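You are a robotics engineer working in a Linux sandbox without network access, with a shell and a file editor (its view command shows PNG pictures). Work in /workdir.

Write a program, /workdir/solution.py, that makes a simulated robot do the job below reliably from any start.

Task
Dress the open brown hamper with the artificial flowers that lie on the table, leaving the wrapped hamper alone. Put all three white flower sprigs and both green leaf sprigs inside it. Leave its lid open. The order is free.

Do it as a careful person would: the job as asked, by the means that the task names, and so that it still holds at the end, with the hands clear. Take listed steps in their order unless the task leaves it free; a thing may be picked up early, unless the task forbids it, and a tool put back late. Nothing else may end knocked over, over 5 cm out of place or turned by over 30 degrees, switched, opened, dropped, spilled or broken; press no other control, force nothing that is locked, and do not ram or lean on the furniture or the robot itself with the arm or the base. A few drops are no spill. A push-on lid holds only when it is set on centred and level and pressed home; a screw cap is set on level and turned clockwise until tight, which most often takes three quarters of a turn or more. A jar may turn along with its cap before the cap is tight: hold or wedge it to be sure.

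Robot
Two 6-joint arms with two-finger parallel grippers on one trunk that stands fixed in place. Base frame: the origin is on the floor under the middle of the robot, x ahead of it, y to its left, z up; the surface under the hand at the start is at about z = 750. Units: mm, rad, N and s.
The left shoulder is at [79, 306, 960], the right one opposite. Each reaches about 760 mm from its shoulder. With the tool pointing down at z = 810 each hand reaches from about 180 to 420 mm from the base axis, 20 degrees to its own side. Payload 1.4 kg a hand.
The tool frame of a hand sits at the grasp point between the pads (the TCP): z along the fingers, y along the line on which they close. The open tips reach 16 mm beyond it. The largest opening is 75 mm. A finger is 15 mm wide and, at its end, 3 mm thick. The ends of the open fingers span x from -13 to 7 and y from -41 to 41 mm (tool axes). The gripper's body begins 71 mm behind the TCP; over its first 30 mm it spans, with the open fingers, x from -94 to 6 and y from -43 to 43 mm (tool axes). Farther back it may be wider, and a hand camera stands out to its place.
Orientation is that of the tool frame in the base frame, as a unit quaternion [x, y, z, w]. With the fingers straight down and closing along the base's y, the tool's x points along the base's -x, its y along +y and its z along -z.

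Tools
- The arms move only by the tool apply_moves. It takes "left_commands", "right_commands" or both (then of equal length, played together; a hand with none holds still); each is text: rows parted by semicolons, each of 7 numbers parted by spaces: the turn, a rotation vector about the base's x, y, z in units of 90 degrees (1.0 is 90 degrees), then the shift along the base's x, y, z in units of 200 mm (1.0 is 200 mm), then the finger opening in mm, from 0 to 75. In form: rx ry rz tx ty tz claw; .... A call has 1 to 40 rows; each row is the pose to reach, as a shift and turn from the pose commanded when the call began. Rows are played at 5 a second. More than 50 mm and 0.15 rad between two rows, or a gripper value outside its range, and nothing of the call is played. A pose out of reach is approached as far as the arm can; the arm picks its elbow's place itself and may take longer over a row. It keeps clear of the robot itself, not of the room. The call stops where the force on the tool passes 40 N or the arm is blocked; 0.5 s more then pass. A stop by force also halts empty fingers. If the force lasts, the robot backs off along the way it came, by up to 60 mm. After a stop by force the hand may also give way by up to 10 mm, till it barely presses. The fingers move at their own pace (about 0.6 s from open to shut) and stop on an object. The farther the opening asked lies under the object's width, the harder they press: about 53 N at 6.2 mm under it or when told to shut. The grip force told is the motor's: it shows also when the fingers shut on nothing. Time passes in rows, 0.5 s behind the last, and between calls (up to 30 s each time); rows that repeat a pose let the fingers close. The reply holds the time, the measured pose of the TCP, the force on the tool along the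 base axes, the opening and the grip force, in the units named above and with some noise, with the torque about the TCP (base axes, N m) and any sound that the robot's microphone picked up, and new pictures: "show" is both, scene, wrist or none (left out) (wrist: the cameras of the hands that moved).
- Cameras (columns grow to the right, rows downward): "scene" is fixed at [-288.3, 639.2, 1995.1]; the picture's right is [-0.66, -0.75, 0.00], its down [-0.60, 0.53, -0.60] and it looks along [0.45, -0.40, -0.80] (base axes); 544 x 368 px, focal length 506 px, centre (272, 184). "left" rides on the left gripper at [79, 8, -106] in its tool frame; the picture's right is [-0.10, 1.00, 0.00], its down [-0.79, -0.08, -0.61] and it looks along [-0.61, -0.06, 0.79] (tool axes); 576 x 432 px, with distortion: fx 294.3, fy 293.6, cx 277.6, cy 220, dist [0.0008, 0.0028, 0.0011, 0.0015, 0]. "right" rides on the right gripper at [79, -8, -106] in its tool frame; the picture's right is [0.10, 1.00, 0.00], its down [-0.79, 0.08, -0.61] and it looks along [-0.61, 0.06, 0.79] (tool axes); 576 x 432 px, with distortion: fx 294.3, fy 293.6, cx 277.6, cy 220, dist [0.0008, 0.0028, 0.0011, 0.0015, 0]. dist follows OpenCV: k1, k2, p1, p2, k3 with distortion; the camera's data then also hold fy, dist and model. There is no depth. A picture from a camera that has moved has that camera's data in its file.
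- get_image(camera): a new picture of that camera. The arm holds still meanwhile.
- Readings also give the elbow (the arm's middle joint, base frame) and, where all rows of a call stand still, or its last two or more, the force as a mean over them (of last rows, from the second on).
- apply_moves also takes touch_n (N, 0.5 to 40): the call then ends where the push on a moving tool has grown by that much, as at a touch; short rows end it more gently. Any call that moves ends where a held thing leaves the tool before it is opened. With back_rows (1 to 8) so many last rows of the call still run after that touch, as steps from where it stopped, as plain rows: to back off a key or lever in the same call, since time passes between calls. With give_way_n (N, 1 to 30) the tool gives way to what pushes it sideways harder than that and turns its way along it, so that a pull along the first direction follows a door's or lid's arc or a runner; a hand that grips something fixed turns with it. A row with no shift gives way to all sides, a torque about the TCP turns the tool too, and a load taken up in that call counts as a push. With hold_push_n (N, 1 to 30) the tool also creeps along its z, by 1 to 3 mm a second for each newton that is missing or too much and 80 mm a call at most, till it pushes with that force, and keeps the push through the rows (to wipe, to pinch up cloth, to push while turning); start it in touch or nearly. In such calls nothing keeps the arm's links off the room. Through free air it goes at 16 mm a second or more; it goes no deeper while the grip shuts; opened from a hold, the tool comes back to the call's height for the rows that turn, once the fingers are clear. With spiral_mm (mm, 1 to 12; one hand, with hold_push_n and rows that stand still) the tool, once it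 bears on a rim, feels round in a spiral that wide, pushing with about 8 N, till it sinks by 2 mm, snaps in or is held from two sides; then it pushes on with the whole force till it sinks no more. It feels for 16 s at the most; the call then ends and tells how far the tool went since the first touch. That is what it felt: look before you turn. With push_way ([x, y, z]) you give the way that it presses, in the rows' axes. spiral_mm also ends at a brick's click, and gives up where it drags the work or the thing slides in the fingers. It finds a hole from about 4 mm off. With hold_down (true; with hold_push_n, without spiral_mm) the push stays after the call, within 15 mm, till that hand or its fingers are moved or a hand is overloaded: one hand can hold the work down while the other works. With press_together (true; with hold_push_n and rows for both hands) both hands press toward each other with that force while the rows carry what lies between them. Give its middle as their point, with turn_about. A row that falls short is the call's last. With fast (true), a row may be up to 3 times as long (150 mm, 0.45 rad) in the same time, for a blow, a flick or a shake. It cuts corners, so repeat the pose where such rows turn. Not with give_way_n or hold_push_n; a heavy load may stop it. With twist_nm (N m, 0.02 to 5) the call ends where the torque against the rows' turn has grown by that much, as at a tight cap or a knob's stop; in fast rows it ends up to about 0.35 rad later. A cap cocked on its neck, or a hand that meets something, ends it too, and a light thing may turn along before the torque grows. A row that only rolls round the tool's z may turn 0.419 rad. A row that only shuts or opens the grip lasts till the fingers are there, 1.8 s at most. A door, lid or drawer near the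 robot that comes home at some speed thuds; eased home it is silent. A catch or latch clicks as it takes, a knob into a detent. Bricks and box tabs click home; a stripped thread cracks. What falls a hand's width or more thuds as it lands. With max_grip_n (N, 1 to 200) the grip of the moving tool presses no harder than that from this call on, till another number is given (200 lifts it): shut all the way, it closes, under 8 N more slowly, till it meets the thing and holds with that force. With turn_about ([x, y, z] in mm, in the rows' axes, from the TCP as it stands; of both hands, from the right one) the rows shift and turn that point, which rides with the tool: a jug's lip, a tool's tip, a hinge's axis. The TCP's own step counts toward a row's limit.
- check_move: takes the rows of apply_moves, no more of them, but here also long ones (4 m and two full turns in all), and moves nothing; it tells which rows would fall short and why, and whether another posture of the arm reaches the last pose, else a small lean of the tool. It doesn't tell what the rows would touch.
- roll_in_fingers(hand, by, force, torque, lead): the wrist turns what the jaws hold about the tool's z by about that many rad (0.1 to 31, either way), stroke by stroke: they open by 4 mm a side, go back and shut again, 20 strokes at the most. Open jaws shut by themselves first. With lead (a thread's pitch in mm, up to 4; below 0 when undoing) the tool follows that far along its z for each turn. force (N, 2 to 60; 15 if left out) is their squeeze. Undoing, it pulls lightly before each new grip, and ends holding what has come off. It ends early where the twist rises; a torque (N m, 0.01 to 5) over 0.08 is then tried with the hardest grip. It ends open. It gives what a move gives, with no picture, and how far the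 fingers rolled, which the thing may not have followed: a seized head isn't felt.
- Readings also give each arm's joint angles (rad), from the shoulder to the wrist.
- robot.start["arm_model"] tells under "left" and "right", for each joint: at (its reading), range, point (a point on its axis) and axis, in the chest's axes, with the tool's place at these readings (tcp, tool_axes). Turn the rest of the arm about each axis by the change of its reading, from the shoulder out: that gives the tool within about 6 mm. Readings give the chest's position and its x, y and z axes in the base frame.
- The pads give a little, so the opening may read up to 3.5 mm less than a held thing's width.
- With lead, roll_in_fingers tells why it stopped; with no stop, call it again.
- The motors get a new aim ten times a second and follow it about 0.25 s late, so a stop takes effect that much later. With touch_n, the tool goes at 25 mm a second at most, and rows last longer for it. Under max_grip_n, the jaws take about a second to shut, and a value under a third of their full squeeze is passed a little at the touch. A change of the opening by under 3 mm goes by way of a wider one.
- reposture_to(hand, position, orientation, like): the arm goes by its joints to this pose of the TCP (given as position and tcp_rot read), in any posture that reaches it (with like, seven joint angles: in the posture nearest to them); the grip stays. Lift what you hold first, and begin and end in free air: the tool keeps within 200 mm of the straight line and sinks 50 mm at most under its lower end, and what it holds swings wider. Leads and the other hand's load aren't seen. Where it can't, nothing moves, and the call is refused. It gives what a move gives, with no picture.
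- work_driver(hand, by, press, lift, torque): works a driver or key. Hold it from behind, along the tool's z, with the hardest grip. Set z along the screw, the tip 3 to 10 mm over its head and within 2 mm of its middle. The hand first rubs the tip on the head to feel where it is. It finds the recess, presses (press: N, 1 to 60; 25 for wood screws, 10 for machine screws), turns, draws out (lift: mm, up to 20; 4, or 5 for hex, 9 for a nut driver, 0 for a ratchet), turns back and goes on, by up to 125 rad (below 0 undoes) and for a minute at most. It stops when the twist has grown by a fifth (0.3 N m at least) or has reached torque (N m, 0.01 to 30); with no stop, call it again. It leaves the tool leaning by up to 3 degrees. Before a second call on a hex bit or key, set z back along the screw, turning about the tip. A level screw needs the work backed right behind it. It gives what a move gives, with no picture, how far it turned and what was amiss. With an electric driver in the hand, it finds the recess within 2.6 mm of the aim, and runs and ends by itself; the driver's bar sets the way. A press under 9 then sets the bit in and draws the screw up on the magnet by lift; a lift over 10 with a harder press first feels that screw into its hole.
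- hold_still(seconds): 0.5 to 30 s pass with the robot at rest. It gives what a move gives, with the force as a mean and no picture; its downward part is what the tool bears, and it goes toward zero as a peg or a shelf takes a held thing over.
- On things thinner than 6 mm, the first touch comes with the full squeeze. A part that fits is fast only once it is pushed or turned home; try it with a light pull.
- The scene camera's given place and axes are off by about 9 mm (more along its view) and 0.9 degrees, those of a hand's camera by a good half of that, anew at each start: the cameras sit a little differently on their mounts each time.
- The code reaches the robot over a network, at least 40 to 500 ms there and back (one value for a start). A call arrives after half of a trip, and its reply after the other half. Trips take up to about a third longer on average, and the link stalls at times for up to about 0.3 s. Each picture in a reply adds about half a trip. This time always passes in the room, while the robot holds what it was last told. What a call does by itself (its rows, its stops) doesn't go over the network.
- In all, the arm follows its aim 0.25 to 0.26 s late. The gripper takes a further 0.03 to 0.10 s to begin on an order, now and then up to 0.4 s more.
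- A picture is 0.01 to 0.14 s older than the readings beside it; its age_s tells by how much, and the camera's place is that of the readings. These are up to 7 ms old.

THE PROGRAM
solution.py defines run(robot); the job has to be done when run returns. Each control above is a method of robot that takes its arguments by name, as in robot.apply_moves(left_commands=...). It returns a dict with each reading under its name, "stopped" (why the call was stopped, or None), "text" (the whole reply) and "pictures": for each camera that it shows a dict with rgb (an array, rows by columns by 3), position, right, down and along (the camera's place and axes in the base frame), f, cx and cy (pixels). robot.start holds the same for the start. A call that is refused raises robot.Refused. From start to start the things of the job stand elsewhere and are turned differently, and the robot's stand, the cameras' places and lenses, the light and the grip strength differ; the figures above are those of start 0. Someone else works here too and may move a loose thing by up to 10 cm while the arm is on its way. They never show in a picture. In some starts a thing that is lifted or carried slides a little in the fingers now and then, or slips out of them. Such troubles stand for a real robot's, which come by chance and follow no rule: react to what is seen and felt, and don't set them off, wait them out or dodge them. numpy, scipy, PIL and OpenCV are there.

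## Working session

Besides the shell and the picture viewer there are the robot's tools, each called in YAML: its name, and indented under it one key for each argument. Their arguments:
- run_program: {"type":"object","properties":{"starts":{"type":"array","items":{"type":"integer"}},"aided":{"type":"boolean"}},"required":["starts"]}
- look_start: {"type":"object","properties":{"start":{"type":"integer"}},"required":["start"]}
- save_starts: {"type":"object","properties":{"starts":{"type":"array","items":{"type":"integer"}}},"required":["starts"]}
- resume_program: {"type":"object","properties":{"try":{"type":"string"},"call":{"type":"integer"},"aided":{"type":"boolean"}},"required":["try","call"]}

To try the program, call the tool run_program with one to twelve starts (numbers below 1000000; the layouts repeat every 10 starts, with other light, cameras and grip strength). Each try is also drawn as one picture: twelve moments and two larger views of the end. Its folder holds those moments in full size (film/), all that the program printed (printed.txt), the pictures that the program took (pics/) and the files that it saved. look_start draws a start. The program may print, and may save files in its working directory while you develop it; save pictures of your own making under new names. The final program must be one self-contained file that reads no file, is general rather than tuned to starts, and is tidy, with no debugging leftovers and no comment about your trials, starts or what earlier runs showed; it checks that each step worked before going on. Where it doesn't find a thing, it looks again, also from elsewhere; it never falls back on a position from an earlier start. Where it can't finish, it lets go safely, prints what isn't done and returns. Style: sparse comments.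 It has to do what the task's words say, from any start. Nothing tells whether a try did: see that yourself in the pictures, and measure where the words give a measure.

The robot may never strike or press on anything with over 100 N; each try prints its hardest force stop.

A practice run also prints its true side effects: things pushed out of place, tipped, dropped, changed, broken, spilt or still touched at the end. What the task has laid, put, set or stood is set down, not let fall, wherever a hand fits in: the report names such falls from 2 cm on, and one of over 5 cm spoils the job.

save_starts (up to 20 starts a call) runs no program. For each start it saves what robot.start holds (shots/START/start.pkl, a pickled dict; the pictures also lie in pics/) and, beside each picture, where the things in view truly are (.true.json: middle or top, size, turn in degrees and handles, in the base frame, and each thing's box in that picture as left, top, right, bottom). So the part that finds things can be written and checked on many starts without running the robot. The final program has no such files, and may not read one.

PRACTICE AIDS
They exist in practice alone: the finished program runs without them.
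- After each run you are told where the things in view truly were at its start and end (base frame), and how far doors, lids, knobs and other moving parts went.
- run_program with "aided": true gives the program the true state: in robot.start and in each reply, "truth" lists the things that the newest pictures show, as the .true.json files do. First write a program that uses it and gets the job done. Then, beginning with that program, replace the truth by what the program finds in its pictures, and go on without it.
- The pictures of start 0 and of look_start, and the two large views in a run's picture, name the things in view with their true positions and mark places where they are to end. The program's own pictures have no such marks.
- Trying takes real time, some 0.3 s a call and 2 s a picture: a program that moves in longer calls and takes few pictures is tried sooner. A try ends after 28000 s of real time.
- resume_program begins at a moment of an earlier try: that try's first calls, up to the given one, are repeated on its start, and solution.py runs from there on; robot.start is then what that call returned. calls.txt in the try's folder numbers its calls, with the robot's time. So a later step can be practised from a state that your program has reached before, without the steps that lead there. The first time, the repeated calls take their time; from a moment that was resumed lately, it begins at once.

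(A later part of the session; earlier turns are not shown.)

```bash
cd /workdir; ls; ls dev; wc -l dev/*.py
```

```text
dev
kin0.py
mont.py
pics
runs
shots
solution.py
start0
tr.py
viz
build.py
cam.py
devtail.py
ex1.py
ex2.py
exbase.py
feas.py
feas2.py
fit0.py
fit1.py
ham0.py
kin.py
lib.py
mock.py
p0_head.py
p1_kin.py
p2_hamper.py
p3_view.py
p4_sprig.py
p5_plan.py
p6_job.py
rec.py
see0.py
sheet.py
spr0.py
t1.py
   11 dev/build.py
    7 dev/cam.py
   27 dev/devtail.py
   59 dev/ex1.py
   44 dev/ex2.py
   26 dev/exbase.py
   25 dev/feas.py
   14 dev/feas2.py
   31 dev/fit0.py
   30 dev/fit1.py
   61 dev/ham0.py
   64 dev/kin.py
   26 dev/lib.py
  156 dev/mock.py
   42 dev/p0_head.py
   90 dev/p1_kin.py
   72 dev/p2_hamper.py
  244 dev/p3_view.py
  187 dev/p4_sprig.py
  211 dev/p5_plan.py
  411 dev/p6_job.py
   12 dev/rec.py
   17 dev/see0.py
   18 dev/sheet.py
   35 dev/spr0.py
   13 dev/t1.py
 1933 total
```

```bash
cd /workdir/dev; cat p0_head.py p1_kin.py p2_hamper.py
```

```text
"""Put the five sprigs that lie on the table into the open hamper.

Lengths are in mm and angles in rad, in the base frame unless said otherwise.
"""
from copy import copy
from dataclasses import dataclass, replace

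import cv2
import numpy as np
from scipy.spatial.transform import Rotation as Rot

HANDS = ('left', 'right')
SPRIG_COUNT = 5
TABLE = 750.
UP = np.array([0., 0., 1.])
RNG = np.random.default_rng(1)


def unit(v):
    return v / np.maximum(np.linalg.norm(v, axis=-1, keepdims=True), 1e-9)


def dot(a, b):
    return (a * b).sum(-1)


def heading(angle):
    return np.stack([np.cos(angle), np.sin(angle), np.zeros_like(angle)], -1)


def ramp(v, a, b):
    return np.clip((v - a) / (b - a), 0, 1)


def disc(n):
    return cv2.getStructuringElement(cv2.MORPH_ELLIPSE, (n, n))


def other_hand(hand):
    return HANDS[hand == 'left']


# ---------------------------------------------------------------- arm

ROOT = {'left': np.array([60., 300., 960.]), 'right': np.array([60., -300., 960.])}
SHOULDER_OUT, UPPER, LINK4 = 20., 264., 74.
FORE, FORE_BEND = np.hypot(245., 60.), np.arctan2(60., 245.)
WRIST = np.array([-44., 0., -166.3])
TIP = np.array([0., 0., 16.])
Q_LO = np.array([-1.6, -.9, .035, -1.535, -1.535, -2.059])
Q_HI = np.array([1.6, 2.059, 2.7, 1.535, 1.535, 2.059])


def forward(hand, q):
    """Tool pose (p, R) and the places of the joints, for any number of postures."""
    out, side = heading(q[..., 0]), heading(q[..., 0] + np.pi / 2)
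    pitch = np.cumsum(q[..., 1:4], -1)

    def way(a):
        return np.sin(a)[..., None] * out + np.cos(a)[..., None] * UP

    shoulder = ROOT[hand] + SHOULDER_OUT * out
    elbow = shoulder + UPPER * way(pitch[..., 0])
    knuckle = elbow + FORE * way(pitch[..., 1] - FORE_BEND)
    wrist = knuckle + LINK4 * way(pitch[..., 2])
    axis = way(pitch[..., 2] - np.pi / 2)
    z = np.cos(q[..., 4:5]) * way(pitch[..., 2]) + np.sin(q[..., 4:5]) * side
    x = -np.cos(q[..., 5:6]) * axis + np.sin(q[..., 5:6]) * np.cross(axis, z)
    R = np.stack([x, np.cross(z, x), z], -1)
    return dict(p=wrist - R @ WRIST, R=R, shoulder=shoulder, elbow=elbow, knuckle=knuckle,
                wrist=wrist, axis=axis, fore=way(pitch[..., 1]))


def inverse(hand, p, R):
    """The posture for a tool pose; out of reach, the elbow's angle comes out too small."""
    w = p + R @ WRIST - ROOT[hand]
    q1 = np.arctan2(w[..., 1], w[..., 0])
    out, side = heading(q1), heading(q1 + np.pi / 2)
    x, z = R[..., 0], R[..., 2]
    pitch = np.arctan2(dot(z, out), z[..., 2]) % (2 * np.pi)
    axis = -np.cos(pitch)[..., None] * out + np.sin(pitch)[..., None] * UP
    r = dot(w, out) - SHOULDER_OUT - LINK4 * np.sin(pitch)
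    h = w[..., 2] - LINK4 * np.cos(pitch)
    c = (r * r + h * h - UPPER ** 2 - FORE ** 2) / (2 * UPPER * FORE)
    bend = np.where(c < 1, np.arccos(np.clip(c, -1, 1)), 1 - c)
    q2 = np.arctan2(r, h) - np.arctan2(FORE * np.sin(bend), UPPER + FORE * np.cos(bend))
    q3 = bend + FORE_BEND
    q5 = np.arcsin(np.clip(dot(z, side), -1, 1))
    q6 = np.arctan2(dot(x, np.cross(axis, z)), -dot(x, axis))
    return np.stack([q1, q2, q3, pitch - q2 - q3, q5, q6], -1)


def joint_room(q):
    return np.minimum(np.minimum(q - Q_LO, Q_HI - q).min(-1), (q[..., 2] - FORE_BEND - .33) / 2)


def tool_axes(yaw, pitch, roll):
    """Fingers down, the camera facing along yaw; pitch lifts the tips that way, roll turns about it."""
    ahead, left = heading(yaw), heading(yaw + np.pi / 2)
    cp, sp, cr, sr = (f(a)[..., None] for a in (pitch, roll) for f in (np.cos, np.sin))
    y, down = cr * left + sr * UP, sr * left - cr * UP
    return np.stack([-cp * ahead + sp * down, y, sp * ahead + cp * down], -1)


def tip_posture(hand, tip, R):
    return inverse(hand, tip - R @ TIP, R)


def hand_balls(opening):
    """Rows of x, y, z in the tool frame, radius and the clearance wanted."""
    w = opening / 2
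    half = [(-2, w, 8, 7, 14), (-14, w + 2, -14, 14, 16), (-7, w + 6, -38, 13, 18), (-40, w + 6, -40, 13, 18),
            (-7, w + 10, -62, 13, 20), (-82, w + 10, -64, 13, 20),
            (-7, 34, -79, 14, 22), (-44, 34, -79, 14, 22), (-82, 34, -79, 14, 22)]
    middle = [(-44, 0, -100, 31, 25), (-44, 0, -130, 31, 28), (-82, 0, -96, 16, 22),
              (10, 0, -112, 9, 18), (35, 0, -112, 9, 18), (60, 0, -112, 9, 18), (85, 0, -114, 20, 18)]
    return np.array(half + [(x, -y, z, r, m) for x, y, z, r, m in half] + middle, float)


def arm_balls(hand, q, tool_balls):
    """Centres, radii and wanted clearances of balls that cover the arm, the tool's balls first."""
    f = forward(hand, q)
    tool = f['p'][..., None, :] + tool_balls[..., :3] @ np.swapaxes(f['R'], -1, -2)
    links = [(f['wrist'], 36), (f['wrist'] + 48 * f['axis'], 39), (f['knuckle'], 38),
             ((f['wrist'] + f['knuckle']) / 2 + 35 * f['axis'], 36), (f['elbow'], 52)]
    links += [(f['knuckle'] - d * f['fore'], 31) for d in (45, 85, 125, 165, 210)]
    links += [(f['elbow'] + t * (f['shoulder'] - f['elbow']), 38) for t in (.25, .5, .75)]
    sizes = tool_balls.reshape(-1, *tool_balls.shape[-2:])[0]
    return (np.concatenate([tool, np.stack([c for c, _ in links], -2)], -2),
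            np.r_[sizes[:, 3], [r for _, r in links]], np.r_[sizes[:, 4], [32.] * len(links)])


# ---------------------------------------------------------------- hamper

# The hamper's own frame: origin on the table under its middle, the lid on the -x side.
RIM, FLOOR = 127., 9.
MOUTH_HALF = np.array([84., 127.])
LID_MIDDLE = np.array([-134., 0., 223.])
LID_AXES = Rot.from_euler('y', -110, degrees=True).as_matrix()
LID_BOXES = np.array([[0, 0, 0, 97, 142, 8], [0, 0, 35, 14, 55, 32], [95, 0, -28, 10, 18, 30]], float)


def rounded(a, b, r, z):
    t = np.radians([0, 30, 60, 90])
    corner = np.stack([a - r + r * np.cos(t), b - r + r * np.sin(t), np.full(4, z)], 1)
    return np.vstack([corner * [sx, sy, 1] for sx in (1, -1) for sy in (1, -1)])


BODY_HULL = np.vstack([rounded(93, 136, 20, RIM), rounded(98, 141, 25, RIM - 7), rounded(86, 130, 19, 0)])
LID_HULL = LID_MIDDLE + np.vstack([rounded(93, 138, 33, -4), rounded(97, 142, 37, 0),
                                   rounded(93, 138, 33, 4)]) @ LID_AXES.T
HULL = np.vstack([BODY_HULL, LID_HULL])


def hamper_axes(pose):
    c, s = np.cos(pose[2]), np.sin(pose[2])
    return np.array([[c, -s, 0], [s, c, 0], [0, 0, 1]])


def from_hamper(pose, P):
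    return P @ hamper_axes(pose).T + [pose[0], pose[1], TABLE]


def to_hamper(pose, P):
    return (P - [pose[0], pose[1], TABLE]) @ hamper_axes(pose)


def box_distance(P, half):
    d = [np.abs(P[..., k]) - half[k] for k in range(len(half))]
    return np.sqrt(sum(np.maximum(v, 0) ** 2 for v in d)) + np.minimum(np.maximum.reduce(d), 0)


def hamper_distance(pose, P):
    """Distance to the walls, the lid, its handle and its loop."""
    L = to_hamper(pose, P).astype(np.float32)
    height = np.clip(L[..., 2] / (RIM - 7), 0, 1)
    wall = box_distance(L, (64 + 9 * height, 108 + 8 * height)) - 18
    d = np.hypot(wall, np.maximum(L[..., 2] - RIM + 7, 0)) - 4 - 3 * height
    L = ((L - LID_MIDDLE) @ LID_AXES).astype(np.float32)
    for box in LID_BOXES.astype(np.float32):
        d = np.minimum(d, box_distance(L - box[:3], box[3:]))
    return d




def in_hamper(pose, P):
    return box_distance(to_hamper(pose, P), MOUTH_HALF) < 0


def hamper_hides(pose, eye, points):
    """Whether a wall or the lid stands between each eye and each point."""
    a, b = to_hamper(pose, eye)[..., None, :], to_hamper(pose, points)

    def crosses(u, v, half):
        enter, leave = 0, 1
        for k in range(3):
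            t = [(sign * half[k] - u[..., k]) / (v[..., k] - u[..., k] + 1e-6) for sign in (-1, 1)]
            enter, leave = np.maximum(enter, np.minimum(*t)), np.minimum(leave, np.maximum(*t))
        return enter < leave

    wall = np.where(in_hamper(pose, points), ~crosses(a - UP * RIM, b - UP * RIM, (*MOUTH_HALF, .1)),
                    crosses(a, b, (100, 143, RIM)))
    return wall | crosses((a - LID_MIDDLE) @ LID_AXES, (b - LID_MIDDLE) @ LID_AXES, (102, 147, 14))
```

```bash
cd /workdir/dev; cat p3_view.py p4_sprig.py
```

```text
# ---------------------------------------------------------------- pictures

def read_pose(reply, hand):
    return np.array(reply[hand + '_position'], float), Rot.from_quat(reply[hand + '_tcp_rot']).as_matrix()


def white_balanced(rgb):
    image = rgb.astype(np.float32) + 4
    sample = image[::4, ::4].reshape(-1, 3)
    lo, hi = sample.min(1), sample.max(1)
    grey = sample[(lo > .72 * hi) & (lo > 70) & (hi < 255)]
    return image / np.median(grey / grey.mean(1, keepdims=True), 0) if len(grey) > 50 else image


class View:
    """One picture with the readings beside it. A camera is a pair of place and axes."""

    def __init__(self, reply, name):
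        picture = reply['pictures'][name]
        self.name = name
        self.image = white_balanced(picture['rgb'])
        self.size = np.array(self.image.shape[1::-1])
        self.focal = np.array([picture['f'], picture.get('fy', picture['f'])])
        self.centre = np.array([picture['cx'], picture['cy']])
        self.distortion = picture.get('dist', np.zeros(5))
        self.given = np.array(picture['position']), np.stack([picture[k] for k in ('right', 'down', 'along')], 1)
        self.postures = {hand: inverse(hand, *read_pose(reply, hand)) for hand in HANDS}
        if name in HANDS:
            p, R = read_pose(reply, name)
            self.mount = (self.given[0] - p) @ R, R.T @ self.given[1]
        r, g, b = cv2.split(np.log(cv2.GaussianBlur(self.image, (0, 0), 1.2)))
        redness = (r - g) / np.maximum(r - b, .1)
        self.wicker = ramp(r - b, .25, .5) * ramp(redness, .2, .35) * ramp(redness, .9, .75)
        self.hidden = self.robot_mask(reply)

    def camera(self, error):
        """Where the camera truly is, given the scene camera's error or the arm's joint offsets."""
        if self.name == 'scene':
            return nudged(self.given, error)
        return self.hand_camera(self.postures[self.name] + error)

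    def hand_camera(self, q):
        f = forward(self.name, q)
        return f['p'] + f['R'] @ self.mount[0], f['R'] @ self.mount[1]

    def project(self, camera, P):
        local = (P - camera[0][..., None, :]) @ camera[1]
        depth = local[..., 2]
        x, y = (local[..., k] / np.maximum(depth, 1) for k in (0, 1))
        k1, k2, p1, p2, k3 = self.distortion
        r2 = np.minimum(x * x + y * y, 3)
        radial, bent = 1 + r2 * (k1 + r2 * (k2 + r2 * k3)), r2 < 3
        u = x * radial + bent * (2 * p1 * x * y + p2 * (r2 + 2 * x * x))
        v = y * radial + bent * (2 * p2 * x * y + p1 * (r2 + 2 * y * y))
        return np.stack([u, v], -1) * self.focal + self.centre, depth

    def finger_mask(self, opening):
        w = opening / 2
        finger = np.array([[6, w, 16], [-9, w, 16], [6, w + 4, 16], [6, w, -71], [6, w + 23, -60],
                           [6, w + 23, -71], [-94, w, -62]])
        rail = np.array([[x, y, z] for x in (6, -94) for y in (-50, 50) for z in (-66, -85)])
        mask = np.zeros(self.size[::-1], np.uint8)
        for part in (finger, finger * [1, -1, 1], rail):
            cv2.fillConvexPoly(mask, cv2.convexHull(self.project(self.mount, part)[0].astype(np.int32)), 1)
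        return cv2.dilate(mask, disc(25))

    def robot_mask(self, reply):
        mask = np.zeros(self.size[::-1], np.uint8)
        for hand in HANDS:
            opening = reply[hand + '_grip_width']
            if hand == self.name:
                mask |= self.finger_mask(opening)
                continue
            centres, radii, _ = arm_balls(hand, self.postures[hand], hand_balls(opening))
            for uv, depth, radius in zip(*self.project(self.given, centres), radii):
                if depth > 100:
                    cv2.circle(mask, tuple(map(int, uv)), int(self.focal[0] * (radius + 14) / depth), 1, -1)
        return mask > 0

    def lookup(self, layer, uv, outside=0.):
        flat = uv.reshape(-1, uv.shape[-2], 2).astype(np.float32)
        found = cv2.remap(layer.astype(np.float32), flat, None, cv2.INTER_LINEAR, borderValue=(outside,) * 3)
        return found.reshape(uv.shape[:-1] + layer.shape[2:])


def nudged(camera, error):
    return camera[0] + error[3:], Rot.from_rotvec(error[:3]).as_matrix() @ camera[1]


def hamper_outlines(view, camera, pose):
    """The body's and the lid's outline in a picture: corners in the hamper's frame, their pixels and depths."""
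    eye = to_hamper(pose, camera[0]), hamper_axes(pose).T @ camera[1]
    outlines = []
    for part in (BODY_HULL, LID_HULL):
        ahead = (part - eye[0]) @ eye[1][:, 2] - 25
        front, behind = ahead > 0, ahead <= 0
        if behind.any():
            t = ahead[front, None] / (ahead[front, None] - ahead[behind])
            cuts = part[front, None] + t[..., None] * (part[behind] - part[front, None])
            part = np.vstack([part[front], cuts.reshape(-1, 3)])
        if len(part):
            uv, depth = view.project(eye, part)
            corners = cv2.convexHull(uv.astype(np.float32), returnPoints=False)[:, 0]
            outlines.append((part[corners], uv[corners].astype(np.float32), depth[corners]))
    return outlines


def hamper_edges(view, camera, pose, reach):
    """Points of the model's outline, with the normal and the place of the wicker's edge next to each."""
    outlines = hamper_outlines(view, camera, pose)
    points, spots, normals = [], [], []
    for corners, uv, depth in outlines:
        for j in range(len(uv)):
            i, length = j - 1, np.linalg.norm(uv[j] - uv[j - 1])
            count = int(length / 9 + .6)
            t = (np.arange(count) + .5) / max(count, 1)
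            along = uv[i] + np.outer(t, uv[j] - uv[i])
            inside = ((along > 0) & (along < view.size)).all(1)
            for share, spot in zip((t * depth[i] / (t * depth[i] + (1 - t) * depth[j]))[inside], along[inside]):
                if all(cv2.pointPolygonTest(other, tuple(spot), True) < -3 for _, other, _ in outlines if other is not uv):
                    points.append(corners[i] + share * (corners[j] - corners[i]))
                    spots.append(spot)
                    normals.append((uv[j] - uv[i])[::-1] * [1, -1] / length)
    if not points:
        return np.zeros((0, 3)), np.zeros((0, 2)), np.zeros(0), 0
    points, spots, normals = np.array(points), np.array(spots), np.array(normals)
    steps = np.arange(-reach - 4, reach + 5)
    profile = view.lookup(view.wicker, spots[:, None] + steps[:, None] * normals[:, None])
    fall = -cv2.filter2D(profile, -1, np.array([[-1, -1, -1.2, -1.4, 0, 1.4, 1.2, 1, 1]]) / 4.6)[:, 4:-4]
    best = np.argmax(fall * (1 - .3 * (steps[4:-4] / reach) ** 2), 1)
    found = spots + steps[4 + best, None] * normals
    shown = view.lookup(view.hidden, spots, 1.) < .1
    good = shown & (fall[np.arange(len(best)), best] > .6) & (view.lookup(view.hidden, found + 5 * normals, 1.) < .1)
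    return points[good], normals[good], dot(found, normals)[good], shown.sum()


class Calibration:
    """A running estimate of the hamper's pose, the scene camera's error and each arm's joint offsets."""

    PARTS = dict(hamper=slice(0, 3), scene=slice(3, 9), left=slice(9, 15), right=slice(15, 21))
    UNKNOWN_POSE = np.array([25., 25., .15])

    def __init__(self, views):
        joints = np.radians([.9, .9, .9, 2.3, 2.3, 2.3])
        self.state = np.zeros(21)
        information = np.diag(np.r_[self.UNKNOWN_POSE, [.01] * 3, [5.] * 3, joints, joints] ** -2)
        for hand in HANDS:
            q = views[0].postures[hand]
            lever = (forward(hand, q + 1e-3 * np.eye(6))['p'] - forward(hand, q)['p']) / 1e-3
            information[self.PARTS[hand], self.PARTS[hand]] += lever @ lever.T / 9. ** 2
        self.covariance = np.linalg.inv(information)

    def __getitem__(self, part):
        return self.state[self.PARTS[part]]

    def camera(self, view):
        return view.camera(self[view.name])

    def overlap(self, views, poses):
        """How well the hamper's shape at each pose covers the wicker in the views."""
        score = np.zeros(len(poses))
        for view in views:
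            camera = self.camera(view)
            worth = np.where(view.hidden & (view.wicker < .5), 0, view.wicker - .45).astype(np.float32)
            worth = cv2.resize(worth, None, fx=.25, fy=.25, interpolation=cv2.INTER_AREA)
            middle = np.r_[np.median(poses[:, :2], 0), TABLE + RIM]
            worth *= (max(np.linalg.norm(camera[0] - middle), 300) * 4 / view.focal[0] / 300) ** 2
            for k, pose in enumerate(poses):
                mask = np.zeros(worth.shape, np.uint8)
                for _, uv, _ in hamper_outlines(view, camera, pose):
                    cv2.fillConvexPoly(mask, np.round(uv * 2 - 3).astype(np.int32), 1, shift=3)
                score[k] += worth[mask > 0].sum()
        return score

    def locate(self, views, lo=(200, -400, -4.), hi=(750, 400, 4.), first=4000):
        pose, cost = search(lambda X: -self.overlap(views, X), lo, hi, first=first, rounds=8, each=first // 16)
        return pose, -cost

    def restart_at(self, pose):
        self.state, self.covariance = np.r_[pose, self.state[3:]], self.covariance.copy()
        self.covariance[:3], self.covariance[:, :3] = 0, 0
        self.covariance[:3, :3] = np.diag(self.UNKNOWN_POSE ** 2)

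    def follow(self, views):
        """Refine, but start anew from a better place nearby if the hamper has been moved."""
        old, moved = self['hamper'], copy(self)
        far, near = np.array([130, 130, .7]), np.array([14, 14, .08])
        pose, score = self.locate(views, old - far, old + far, 800)
        staying = self.locate(views, old - near, old + near, 160)[1]
        share = self.refine(views)
        if (np.abs(pose - old) > 1.5 * near).any() and score > 1.03 * staying + .01:
            moved.restart_at(pose)
            new_share = moved.refine(views)
            say('hamper moved?', old, pose, moved['hamper'], '%.2f %.2f %.2f %.2f' % (score, staying, new_share, share))
            if new_share > max(share - .03, .5):
                self.state, self.covariance, share = moved.state, moved.covariance, new_share
        return share

    def touch(self, hand, q):
        """Take in that the fingertips bear on the table at the read posture q."""
        f = forward(hand, q + self[hand] + np.vstack([np.zeros(6), 1e-3 * np.eye(6)]))
        heights = (f['p'] + f['R'] @ TIP)[:, 2] - TABLE
        slope = np.zeros(len(self.state))
        slope[self.PARTS[hand]] = (heights[1:] - heights[0]) / 1e-3
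        spread = self.covariance @ slope
        gain = spread / (slope @ spread + 1.5 ** 2)
        self.state = self.state - gain * heights[0]
        self.covariance = self.covariance - np.outer(gain, spread)

    def refine(self, views):
        """Fit the state to the outline in the views; tells which share of the outline was matched."""
        drift = np.r_[2., 2., .01, np.zeros(6), np.radians([.12, .12, .12, .3, .3, .3] * 2)]
        own = np.concatenate([[.001] * 3 + [1.] * 3 if v.name == 'scene' else [.008] * 3 + [2.5] * 3 for v in views])
        prior = np.diag(np.r_[np.zeros(21), own ** -2])
        prior[:21, :21] = np.linalg.inv(self.covariance + np.diag(drift ** 2))
        start = np.r_[self.state, 0 * own]
        x, steps = start.copy(), .01 / np.sqrt(np.diag(prior))

        def camera(x, k):
            return nudged(views[k].camera(x[self.PARTS[views[k].name]]), x[21 + 6 * k:27 + 6 * k])

        def misfit(x, k, points, normals, places):
            uv, depth = views[k].project(camera(x, k), from_hamper(x[:3], points))
            return (dot(uv, normals) - places) / (1.5 + 4 * views[k].focal[0] / depth)

        for reach in (40, 30, 20, 14, 10, 8):
            H, g, matched, shown = prior.copy(), prior @ (start - x), 0, 0
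            for k, view in enumerate(views):
                *edges, count = hamper_edges(view, camera(x, k), x[:3], reach // 3 + 2 if view.name == 'scene' else reach)
                r = misfit(x, k, *edges)
                J = np.zeros((len(r), len(x)))
                for i in np.r_[0:3, self.PARTS[view.name], 21 + 6 * k:27 + 6 * k]:
                    J[:, i] = (misfit(x + steps[i] * np.eye(len(x))[i], k, *edges) - r) / steps[i]
                weight = 1 / (1 + (r / (reach / 12)) ** 2)
                H += J.T @ (J * weight[:, None])
                g -= J.T @ (r * weight)
                matched, shown = matched + (np.abs(r) < 1).sum(), shown + count
            x += np.linalg.solve(H, g)
        share = matched / max(shown, 1)
        if share > .35:
            self.state, self.covariance = x[:21], np.linalg.inv(H)[:21, :21]
        return share


# ---------------------------------------------------------------- sprigs

@dataclass(eq=False)
class Sprig:
    """A sprig on the table. Places along it are counted from the origin toward its head."""
    origin: np.ndarray
    angle: float
    tail: float
    neck: float
    head: float
    whole: bool
    grips: np.ndarray
    room: float
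    pattern: np.ndarray

    def at(self, s):
        return self.origin + np.asarray(s)[..., None] * heading(self.angle)

    def points(self, count=7):
        return self.at(np.linspace(self.tail, self.head, count))

    def along(self, point):
        return dot(point - self.origin, heading(self.angle))

    def across(self, point):
        return dot(point - self.origin, heading(self.angle + np.pi / 2))

    def distance(self, point):
        return np.linalg.norm(point - self.at(np.clip(self.along(point), self.tail, self.head)), axis=-1)


class TopView:
    """A hand camera's picture laid flat on a level plane, at 1 mm a pixel."""

    def __init__(self, view, camera, height):
        rise = camera[0][2] - height - 4
        far = min(2.4 * rise, 620.)
        grid = np.stack(np.meshgrid(*(np.linspace(0, n, 9) for n in view.size)), -1).reshape(-1, 2)
        rays = unit(np.c_[(grid - view.centre) / view.focal, np.ones(len(grid))] @ camera[1].T)
        hits = camera[0][:2] + rays[:, :2] * np.minimum(rise / np.maximum(-rays[:, 2], 1e-3), far)[:, None]
        lo, hi = np.floor(hits.min(0)), np.ceil(hits.max(0)) + 2
        self.corner = np.r_[lo, height]
        self.places = np.dstack(np.broadcast_arrays(*np.meshgrid(*map(np.arange, lo, hi)), height + 4))
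        uv, _ = view.project(camera, self.places)
        self.shown = (view.lookup(np.ones(view.size[::-1]), uv) > .999)
        self.shown &= np.linalg.norm(self.places - camera[0], axis=-1) < far
        flat = view.lookup(cv2.GaussianBlur(view.image, (0, 0), .7), uv, 1.)
        colour = np.log(cv2.GaussianBlur(np.where(self.shown[..., None], flat, 1), (0, 0), .7))
        r, g, b = cv2.split(colour)
        self.green = (g - (r + b) / 2 > .06) & (g - r > .015) & (g - b > .03) & self.shown
        self.dark = cv2.morphologyEx(r, cv2.MORPH_CLOSE, disc(13)) - r
        behind = cv2.morphologyEx(colour, cv2.MORPH_CLOSE, disc(13))
        white = np.percentile(b[self.shown], 95) if self.shown.any() else 0
        fingers = (view.lookup(view.hidden, uv) > .5) & (r < white - .8) & (cv2.dilate(self.green.astype(np.uint8), disc(7)) == 0)
        fingers = cv2.dilate(cv2.morphologyEx(fingers.astype(np.uint8), cv2.MORPH_OPEN, disc(3)), disc(7)) > 0
        self.bright = (behind[..., 0] > white - .85) & (behind[..., 1] > white - .95) & self.shown & ~fingers
        self.stem = self.green & (self.dark > .18)

    def strip(self, layer, origin, angle, reach=260, width=32):
        """The layer along a line: rows run across it, columns along it, with the origin in the middle."""
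        c, s = np.cos(angle), np.sin(angle)
        x, y = origin[:2] - self.corner[:2]
        M = np.array([[c, -s, x - reach * c + width * s], [s, c, y - reach * s - width * c]])
        return cv2.warpAffine(layer.astype(np.float32), M, (2 * reach + 1, 2 * width + 1),
                              flags=cv2.INTER_LINEAR | cv2.WARP_INVERSE_MAP)

    def pattern(self, origin, angle):
        """The green along a line, blurred; not a number where the table is hidden."""
        green = cv2.GaussianBlur(self.strip(self.green, origin, angle), (0, 0), 2.5)
        return np.where(self.strip(self.bright | self.green, origin, angle) > .5, green, np.nan)


def longest_run(values, gap):
    """Mask of the biggest group of values with no wider gap in it."""
    order = np.sort(values)
    group = max(np.split(order, np.flatnonzero(np.diff(order) > gap) + 1), key=len)
    return (values >= group[0]) & (values <= group[-1])


def stem_lines(top):
    """Straight, thin, green lines, each as its middle, its angle and half its length."""
    thin = top.stem & (cv2.dilate(cv2.morphologyEx(top.green.astype(np.uint8), cv2.MORPH_OPEN, disc(11)), disc(5)) == 0)
    points = top.places[thin] * [1, 1, 0] + UP * top.corner[2]
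    angles = np.radians(np.arange(0, 180, 1.))
    lines = []
    for _ in range(14):
        if len(points) < 70:
            break
        offsets = (points - points.mean(0)) @ heading(angles + np.pi / 2).T
        bins = ((offsets - offsets.min()) / 2).astype(int)
        votes = np.array([np.bincount(column, minlength=bins.max() + 2) for column in bins.T])
        k, offset = np.unravel_index(np.argmax(votes[:, :-1] + votes[:, 1:]), (len(votes), bins.max() + 1))
        angle, near = angles[k], (bins[:, k] == offset) | (bins[:, k] == offset + 1)
        for _ in range(3):
            near[near] = longest_run(points[near] @ heading(angle), 42)
            middle = points[near].mean(0)
            way = np.linalg.eigh((points[near] - middle).T @ (points[near] - middle))[1][:, -1]
            angle, used = np.arctan2(way[1], way[0]), near
            near = np.abs((points - middle) @ heading(angle + np.pi / 2)) < 3.5
        s = (points - middle) @ heading(angle)
        lo, hi = s[used].min(), s[used].max()
        if len(np.unique(np.round(s[used]))) >= 38 and used.sum() > 70:
            lines.append((middle + heading(angle) * (lo + hi) / 2, angle, (hi - lo) / 2))
        beside = np.abs((points - middle) @ heading(angle + np.pi / 2)) < 5
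        points = points[~(used | (beside & (s > lo - 2) & (s < hi + 2)))]
    return lines


def describe_sprig(top, origin, angle, foreign):
    """Trace a sprig along a line; foreign marks the other stems. None if the line is no sprig."""
    green, stem, bright, other, dark = (top.strip(layer, origin, angle)
                                        for layer in (top.green, top.stem, top.bright, foreign, top.dark))
    s = np.arange(green.shape[1]) - green.shape[1] // 2
    side = np.abs(np.arange(len(green)) - len(green) // 2)[:, None]
    clutter = ((green > .5) | ((dark > .4) & (bright > .5))) & (side > 4)
    room = np.where(clutter, side, 32).min(0)
    thickness = (dark * (side <= 3)).sum(0)
    open_table = (bright * (side == 8)).sum(0) > 1.5
    bare = ((stem * (side <= 2)).sum(0) > 1) & (room > 8) & open_table
    if bare.sum() < 30:
        return None
    bare &= thickness > .55 * np.median(thickness[bare])
    bare = cv2.morphologyEx(bare.astype(np.uint8)[None], cv2.MORPH_OPEN, np.ones((1, 7), np.uint8))[0] > 0
    if bare.sum() < 30:
        return None
    bare[bare] = longest_run(s[bare], 50)
    ends = s[bare].min(), s[bare].max()
    room = cv2.erode(np.where(bare, room, 0).astype(np.uint8)[None], np.ones((1, 23), np.uint8))[0]
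    best = min(room.max(), 22)
    if best == 0:
        return None
    leaves = ((green > .5) | ((dark > .3) & (bright > .5))) & (other < .5)

    def trace(end, sign):
        """The amount and the length of the foliage beyond an end, and whether the end and its tip are in view."""
        beyond = (s - end) * sign
        columns = (leaves & (side < 14 + .5 * beyond) & (beyond > 3) & (beyond < 95)).sum(0)
        reached = np.sort(np.r_[0, beyond[columns >= 3]])
        length = np.split(reached, np.flatnonzero(np.diff(reached) > 42) + 1)[0][-1]
        clear = [(bright * (side <= 6))[:, (beyond > at + 3) & (beyond <= at + 10)].sum() > 80 for at in (0, length)]
        return columns[beyond <= length].sum(), length, *clear

    traces = trace(ends[0], -1), trace(ends[1], 1)
    sign = 1 if traces[1][0] >= traces[0][0] else -1
    (_, _, tail_seen, _), (amount, length, _, head_seen) = traces[::sign]
    tail, neck = sign * np.array(ends[::sign])
    head = neck + length + 3
    behind = np.sort(tail - sign * s[((green * (side <= 2)).sum(0) > 1) & (sign * s <= tail)])
    tail -= np.split(np.r_[0, behind], np.flatnonzero(np.diff(np.r_[0, behind]) > 4) + 1)[0][-1]
    whole = amount > 40 and tail_seen and head_seen and 125 < head - tail < 245
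    angle += np.pi * (sign < 0)
    grips = np.sort(sign * s[room >= best]).astype(float)
    return Sprig(origin, angle, tail - 1, neck, head, whole, grips, best, top.pattern(origin, angle))


def find_sprigs(top):
    lines = stem_lines(top)
    masks = []
    for middle, angle, half in lines:
        ends = (middle + np.outer([-half, half], heading(angle)) - top.corner)[:, :2].round().astype(int)
        masks.append(cv2.line(np.zeros(top.green.shape, np.uint8), *map(tuple, ends.tolist()), 1, 7))
    sprigs = []
    for (middle, angle, _), own in zip(lines, masks):
        sprig = describe_sprig(top, middle, angle, sum(masks) - own > 0)
        if sprig and not any(known.distance(sprig.at(np.median(sprig.grips))) < 6 for known in sprigs):
            sprigs.append(sprig)
    return sprigs


def match_sprig(sprig, top, spot, tolerance):
    """The sprig as a nearer picture of the spot shows it, or None if it no longer lies there."""
    shifts = np.arange(-80, 81, 2)
    for middle, angle, _ in stem_lines(top):
        turn = (angle - sprig.angle + np.pi / 2) % np.pi - np.pi / 2
        way = heading(sprig.angle + turn)
        foot = middle + dot(spot - middle, way) * way
        if abs(turn) > .2 or np.linalg.norm((foot - spot)[:2]) > tolerance:
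            continue
        origin = foot - sprig.along(spot) * way
        pattern = top.pattern(origin, sprig.angle + turn)
        moved = np.array([np.roll(pattern, -shift, 1) for shift in shifts])
        misfit = np.nansum((moved - sprig.pattern) ** 2, (1, 2)) / (np.nansum(moved ** 2 + sprig.pattern ** 2, (1, 2)) + 1)
        best = np.argmin(misfit + .1 * (shifts / 80) ** 2 + .0005 * np.abs(shifts))
        say('match', shifts[best], '%.2f' % misfit[best], (misfit[::8] * 100).round())
        if abs(shifts[best]) < tolerance + 10 and misfit[best] < .5:
            return replace(sprig, origin=origin + shifts[best] * way, angle=sprig.angle + turn)
    return None
```

```bash
cd /workdir/dev; cat p5_plan.py
```

```text
# ---------------------------------------------------------------- planning

GRASP_OPENING, RELEASE_OPENING, LOOK_OPENING = 30., 18., 4.
HIGH_HOVER, LOW_HOVER = 85., 28.
CROWDED = .75
STAND = 115., 892.
MAP_CORNER, MAP_STEP, MAP_SIZE = np.array([-200., -1000.]), 5., (400, 260)


def search(cost, lo, hi, first=2500, rounds=7, each=400, seeds=None):
    """Minimise a cost over a box by sampling, then by ever finer sampling round the best."""
    lo, hi = np.array(lo, float), np.array(hi, float)
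    X = RNG.uniform(lo, hi, (first, len(lo)))
    if seeds is not None:
        X = np.vstack([np.clip(seeds, lo, hi), X])
    c = cost(X)
    for k in range(rounds):
        best = np.argsort(c)[:max(4, int(40 * .65 ** k))]
        X, c = X[best], c[best]
        step = RNG.normal(size=(each, len(lo))) * (RNG.random((each, len(lo))) < .5)
        new = np.clip(X[RNG.integers(len(X), size=each)] + step * (hi - lo) * .14 * .72 ** k, lo, hi)
        X, c = np.vstack([X, new]), np.r_[c, cost(new)]
    return X[np.argmin(c)], c.min()


def load_balls(back, front, pitch, head_ahead):
    """Balls along a held sprig that reaches from back to front, counted from the tips along the heading."""
    back, front, pitch, head_ahead = np.broadcast_arrays(back, front, pitch, head_ahead)
    tail, head = np.where(head_ahead, back + 3, front - 3), np.where(head_ahead, front - 15, back + 15)
    s = tail[..., None] + (head - tail)[..., None] * np.linspace(0, 1, 8)
    c, n = np.cos(pitch)[..., None], np.sin(pitch)[..., None]
    return np.stack(np.broadcast_arrays(-s * c, 0 * s, 12 + s * n, np.array([3] * 6 + [10, 17]), 18), -1)


class Space:
    """What is known about the room round the arms, and what it costs to be somewhere in it."""

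    def __init__(self, calibration):
        self.calibration = calibration
        self.caution = 1.
        self.free = np.zeros(MAP_SIZE, np.uint8)
        self.mark_free(np.array([[240, -620], [240, 620]]))

    @property
    def hamper(self):
        return self.calibration['hamper']

    def mark_free(self, points):
        """The space over these points, and from there back to the robot, is taken to hold nothing else."""
        points = np.vstack([points[:, :2] + shift for shift in ([0, 0], [-40, 45], [-40, -45])])
        outline = np.vstack([points, points * [0, 1] - [200, 0], points * [0, .5] - [200, 0]])
        cells = np.round((outline - MAP_CORNER) / MAP_STEP).astype(np.int32)
        cv2.fillConvexPoly(self.free, cv2.convexHull(cells), 1)
        self.beyond = MAP_STEP * (cv2.distanceTransform(1 - self.free, cv2.DIST_L2, 5)
                                  - cv2.distanceTransform(self.free, cv2.DIST_L2, 5))

    def judge(self, hand, q, opening, load=None, lowest=None, caution=1.):
        """Crowding (0: all the clearance wanted, 1: touching) and a cost, for each posture."""
        tool = hand_balls(opening)
        bulky = tool[:, 2] < -50
        if load is not None:
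            tool = np.concatenate([np.broadcast_to(tool, load.shape[:-2] + tool.shape), load], -2)
        C, radius, wanted = arm_balls(hand, q, tool)
        x, z = C[..., 0], C[..., 2]
        d = np.minimum(hamper_distance(self.hamper, C), np.hypot(np.maximum(x - STAND[0], 0), np.maximum(z - STAND[1], 0)))
        d = np.where(np.pad(bulky, (0, len(radius) - len(bulky))), np.minimum(d, z - TABLE - FLOOR), d)
        if lowest is not None:
            d = np.minimum(d, z - lowest)
        room = joint_room(q - self.calibration[hand])
        crowding = np.maximum(np.maximum(1 - (d - radius) / wanted, 0).max(-1), (room < .05) * (1.5 - 10 * room))
        cell = np.clip(((C[..., :2] - MAP_CORNER) / MAP_STEP).astype(int), 0, np.array(MAP_SIZE[::-1]) - 1)
        unknown = np.maximum(self.beyond[cell[..., 1], cell[..., 0]] + radius + 8, 0) * ramp(z - radius, 1130, 1080)
        of_hand, of_arm = (part.max(-1) for part in np.split(unknown, [tool.shape[-2]], -1))
        cost = 6 * crowding ** 2 + 20 * np.maximum(crowding - .55, 0) + ramp(room, .15, .05)
        return crowding, cost + caution * self.caution * (of_hand / 60 + of_arm / 25 + (unknown.max(-1) / 130) ** 2)

    def judge_stroke(self, hand, Q, opening, load=None):
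        """The same for strokes of several postures each; those out of reach are not looked at further."""
        room = joint_room(Q - self.calibration[hand]).min(1)
        crowding, cost = 5 - room, 300 - 100 * room
        ok = room > .05
        if ok.any():
            if load is not None and load.ndim == 3:
                load = load[ok, None]
            a, b = self.judge(hand, Q[ok], opening, load)
            crowding[ok], cost[ok] = a.max(1), b.max(1)
        return crowding, cost


def stroke(hand, tip, R, heights, lean):
    """Postures with the tips at these heights over a spot; on the way up the tool may lean for reach."""
    out = unit((tip - ROOT[hand]) * [1, 1, 0])
    Q = []
    for height in heights:
        share = lean[:, None] * (height / heights[-1]) ** 2
        turn = Rot.from_rotvec(np.cross(out, UP) * share).as_matrix()
        Q.append(tip_posture(hand, tip + UP * height, turn @ R))
    return np.stack(Q, 1)


PICK_HEIGHTS = (0., LOW_HOVER, 55., HIGH_HOVER)
PLACE_HEIGHTS = (0., 30., 60., 85., 110., 135., 165.)
PICK_LO, PICK_HI = [0, 0, -.3, -.55, 0], [1, 1.999, .8, .55, .2]
PLACE_LO, PLACE_HI = [-45, -45, -.55, 0, -.35, -.7, 0], [45, 45, .55, 1.999, .35, .7, .4]


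def pick_options(space, hand, sprig, X):
    """X: place along the stem, which way the hand faces, pitch, roll and lean."""
    s = sprig.grips[np.minimum((X[:, 0] * len(sprig.grips)).astype(int), len(sprig.grips) - 1)]
    flipped, pitch, roll = X[:, 1] >= 1, X[:, 2], X[:, 3]
    tip = sprig.at(s) + UP * 7 * np.abs(np.sin(pitch))[:, None]
    Q = stroke(hand, tip, tool_axes(sprig.angle + np.pi * flipped, pitch, roll), PICK_HEIGHTS, X[:, 4])
    crowding, cost = space.judge_stroke(hand, Q, GRASP_OPENING)
    back, front = np.where(flipped, s - sprig.head, sprig.tail - s), np.where(flipped, s - sprig.tail, sprig.head - s)
    cost += (pitch / .45) ** 2 + (roll / .2) ** 2 + (X[:, 4] / .3) ** 2 + ((back + front) / 110) ** 2
    return dict(Q=Q, crowding=crowding, cost=cost, tip=tip, hold=np.stack([back, front, pitch, ~flipped], -1))


def place_options(space, hand, hold, X, laid=()):
    """X: the sprig's middle and its turn in the hamper, which way the hand faces, slope, roll and lean."""
    back, front, pitch, head_ahead = hold.T
    yaw = space.hamper[2] + np.pi / 2 + X[:, 2] + np.pi * (X[:, 3] >= 1)
    slope, roll = X[:, 4], X[:, 5]
    tip = from_hamper(space.hamper, np.c_[X[:, :2], np.full(len(X), FLOOR)])
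    tip -= heading(yaw) * ((back + front) / 2)[:, None]
    lift = np.maximum(-slope * front, -slope * back)
    tip[:, 2] += lift + 7 * np.abs(np.sin(pitch))
    Q = stroke(hand, tip, tool_axes(yaw, pitch + slope, roll), PLACE_HEIGHTS, X[:, 6])
    crowding, cost = space.judge_stroke(hand, Q, RELEASE_OPENING, load_balls(back, front, pitch, head_ahead > 0))
    cost += (lift / 12) ** 2 + (roll / .5) ** 2 + (X[:, 6] / .4) ** 2
    for points in laid:
        cost += .4 * ramp(np.linalg.norm(to_hamper(space.hamper, tip)[:, None, :2] - points, axis=-1).min(1), 25, 8)
    return dict(Q=Q, crowding=crowding, cost=cost, tip=tip, yaw=yaw)


def plan_transfer(space, hand, sprig):
    """The best way for one hand to pick the sprig up and lay it in the hamper."""
    n = len(PICK_LO)

    def options(X):
        pick = pick_options(space, hand, sprig, X[:, :n])
        return pick, place_options(space, hand, pick['hold'], X[:, n:])

    X = RNG.uniform(PICK_LO, PICK_HI, (1500, n))
    picks = X[np.argsort(pick_options(space, hand, sprig, X)['cost'])[:200]]
    seeds = np.c_[np.repeat(picks, 25, 0), RNG.uniform(PLACE_LO, PLACE_HI, (5000, len(PLACE_LO)))]
    x, cost = search(lambda X: sum(o['cost'] for o in options(X)), PICK_LO + PLACE_LO, PICK_HI + PLACE_HI,
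                     first=1, rounds=10, seeds=seeds)
    pick, place = options(x[None])
    return x, cost, pick['crowding'][0], place['crowding'][0]


def plan_path(space, hand, start, goal, opening, load=None):
    """Postures that lead clear of everything from start to goal, or None."""
    direct = start + np.outer(np.linspace(0, 1, 4), goal - start)
    nearest = forward(hand, direct[::3])['p'][:, 0].min()

    def judge(X, count):
        corners = direct + np.pad(X.reshape(-1, 2, 6), ((0, 0), (1, 1), (0, 0)))
        legs = np.diff(corners, axis=1)
        Q = corners[:, :-1, None] + (np.arange(count)[:, None] + .5) / count * legs[:, :, None]
        Q = Q.reshape(len(X), -1, 6)
        crowding, cost = space.judge(hand, Q, opening, load, lowest=TABLE + 40, caution=2.5)
        if load is not None:
            cost += (np.maximum(nearest - forward(hand, Q)['p'][..., 0], 0) / 60) ** 2
        length = np.linalg.norm(legs * [2, 1.5, 1.5, 1, 1, .5], axis=-1)
        return corners, crowding.max(1), cost.max(1) + 2 * cost.mean(1) + .6 * length.sum(1) + .15 * (length ** 2).sum(1)

    allowed = max(CROWDED, space.judge(hand, direct[::3], opening, load, lowest=TABLE + 40)[0].max() + .05)
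    for span, count, first in ((.6, 8, 400), (1.1, 12, 1500), (1.5, 16, 3000)):
        seeds = RNG.normal(size=(200, 12)) * np.linspace(0, span / 2, 200)[:, None]
        x, _ = search(lambda X: judge(X, count)[2], [-span] * 12, [span] * 12, first, 10, first // 4, seeds)
        corners, crowding, _ = judge(x[None], 40)
        if crowding[0] < allowed:
            return corners[0, 1:]
    return None


def visibility(view, camera, hamper, points, covered):
    """How well each camera (from 0 to 1) shows each point; covered marks the pixels that are of no use."""
    uv, depth = view.project(camera, points)
    clear = cv2.erode((~covered).astype(np.uint8), disc(31), borderValue=0)
    sight = camera[0][..., None, :] - points
    distance = np.linalg.norm(sight, axis=-1)
    on_table = points[:, 2] < TABLE + 50
    flat = ramp(sight[..., 2] / distance, .5, .85) * ramp(distance, 520, 330) * ~hamper_hides(hamper, camera[0], points)
    return view.lookup(clear, uv) * (depth > 150) * np.where(on_table, flat, ramp(distance, 650, 400))


def plan_look(space, view, start, points, worth, used):
    """A posture from which the hand's camera shows the points that are worth most, away from the used places."""
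    hand = view.name
    covered = view.finger_mask(LOOK_OPENING) > 0

    def postures(X):
        out = np.arctan2(X[:, 1] - ROOT[hand][1], X[:, 0] - ROOT[hand][0])
        return tip_posture(hand, X[:, :3], tool_axes(out + X[:, 3], X[:, 4], X[:, 5]))

    def judge(Q):
        camera = view.hand_camera(Q)
        crowding, cost = space.judge(hand, Q, LOOK_OPENING, lowest=TABLE + 70)
        for place in used:
            cost += 4 * ramp(np.linalg.norm(camera[0] - place, axis=-1), 110, 30)
        gain = visibility(view, camera, space.hamper, points, covered) @ worth / worth.sum()
        return gain, 2 * cost + .3 * np.linalg.norm(Q - start, axis=-1) - 20 * gain + 100 * (crowding > .4)

    y = ROOT[hand][1]
    x, cost = search(lambda X: judge(postures(X))[1], [170, y - 450, TABLE + 90, -1.9, -.6, -.5],
                     [560, y + 450, TABLE + 300, 1.9, .6, .5], first=3000, each=300)
    q = postures(x[None])
    return q[0], judge(q)[0][0], cost
```

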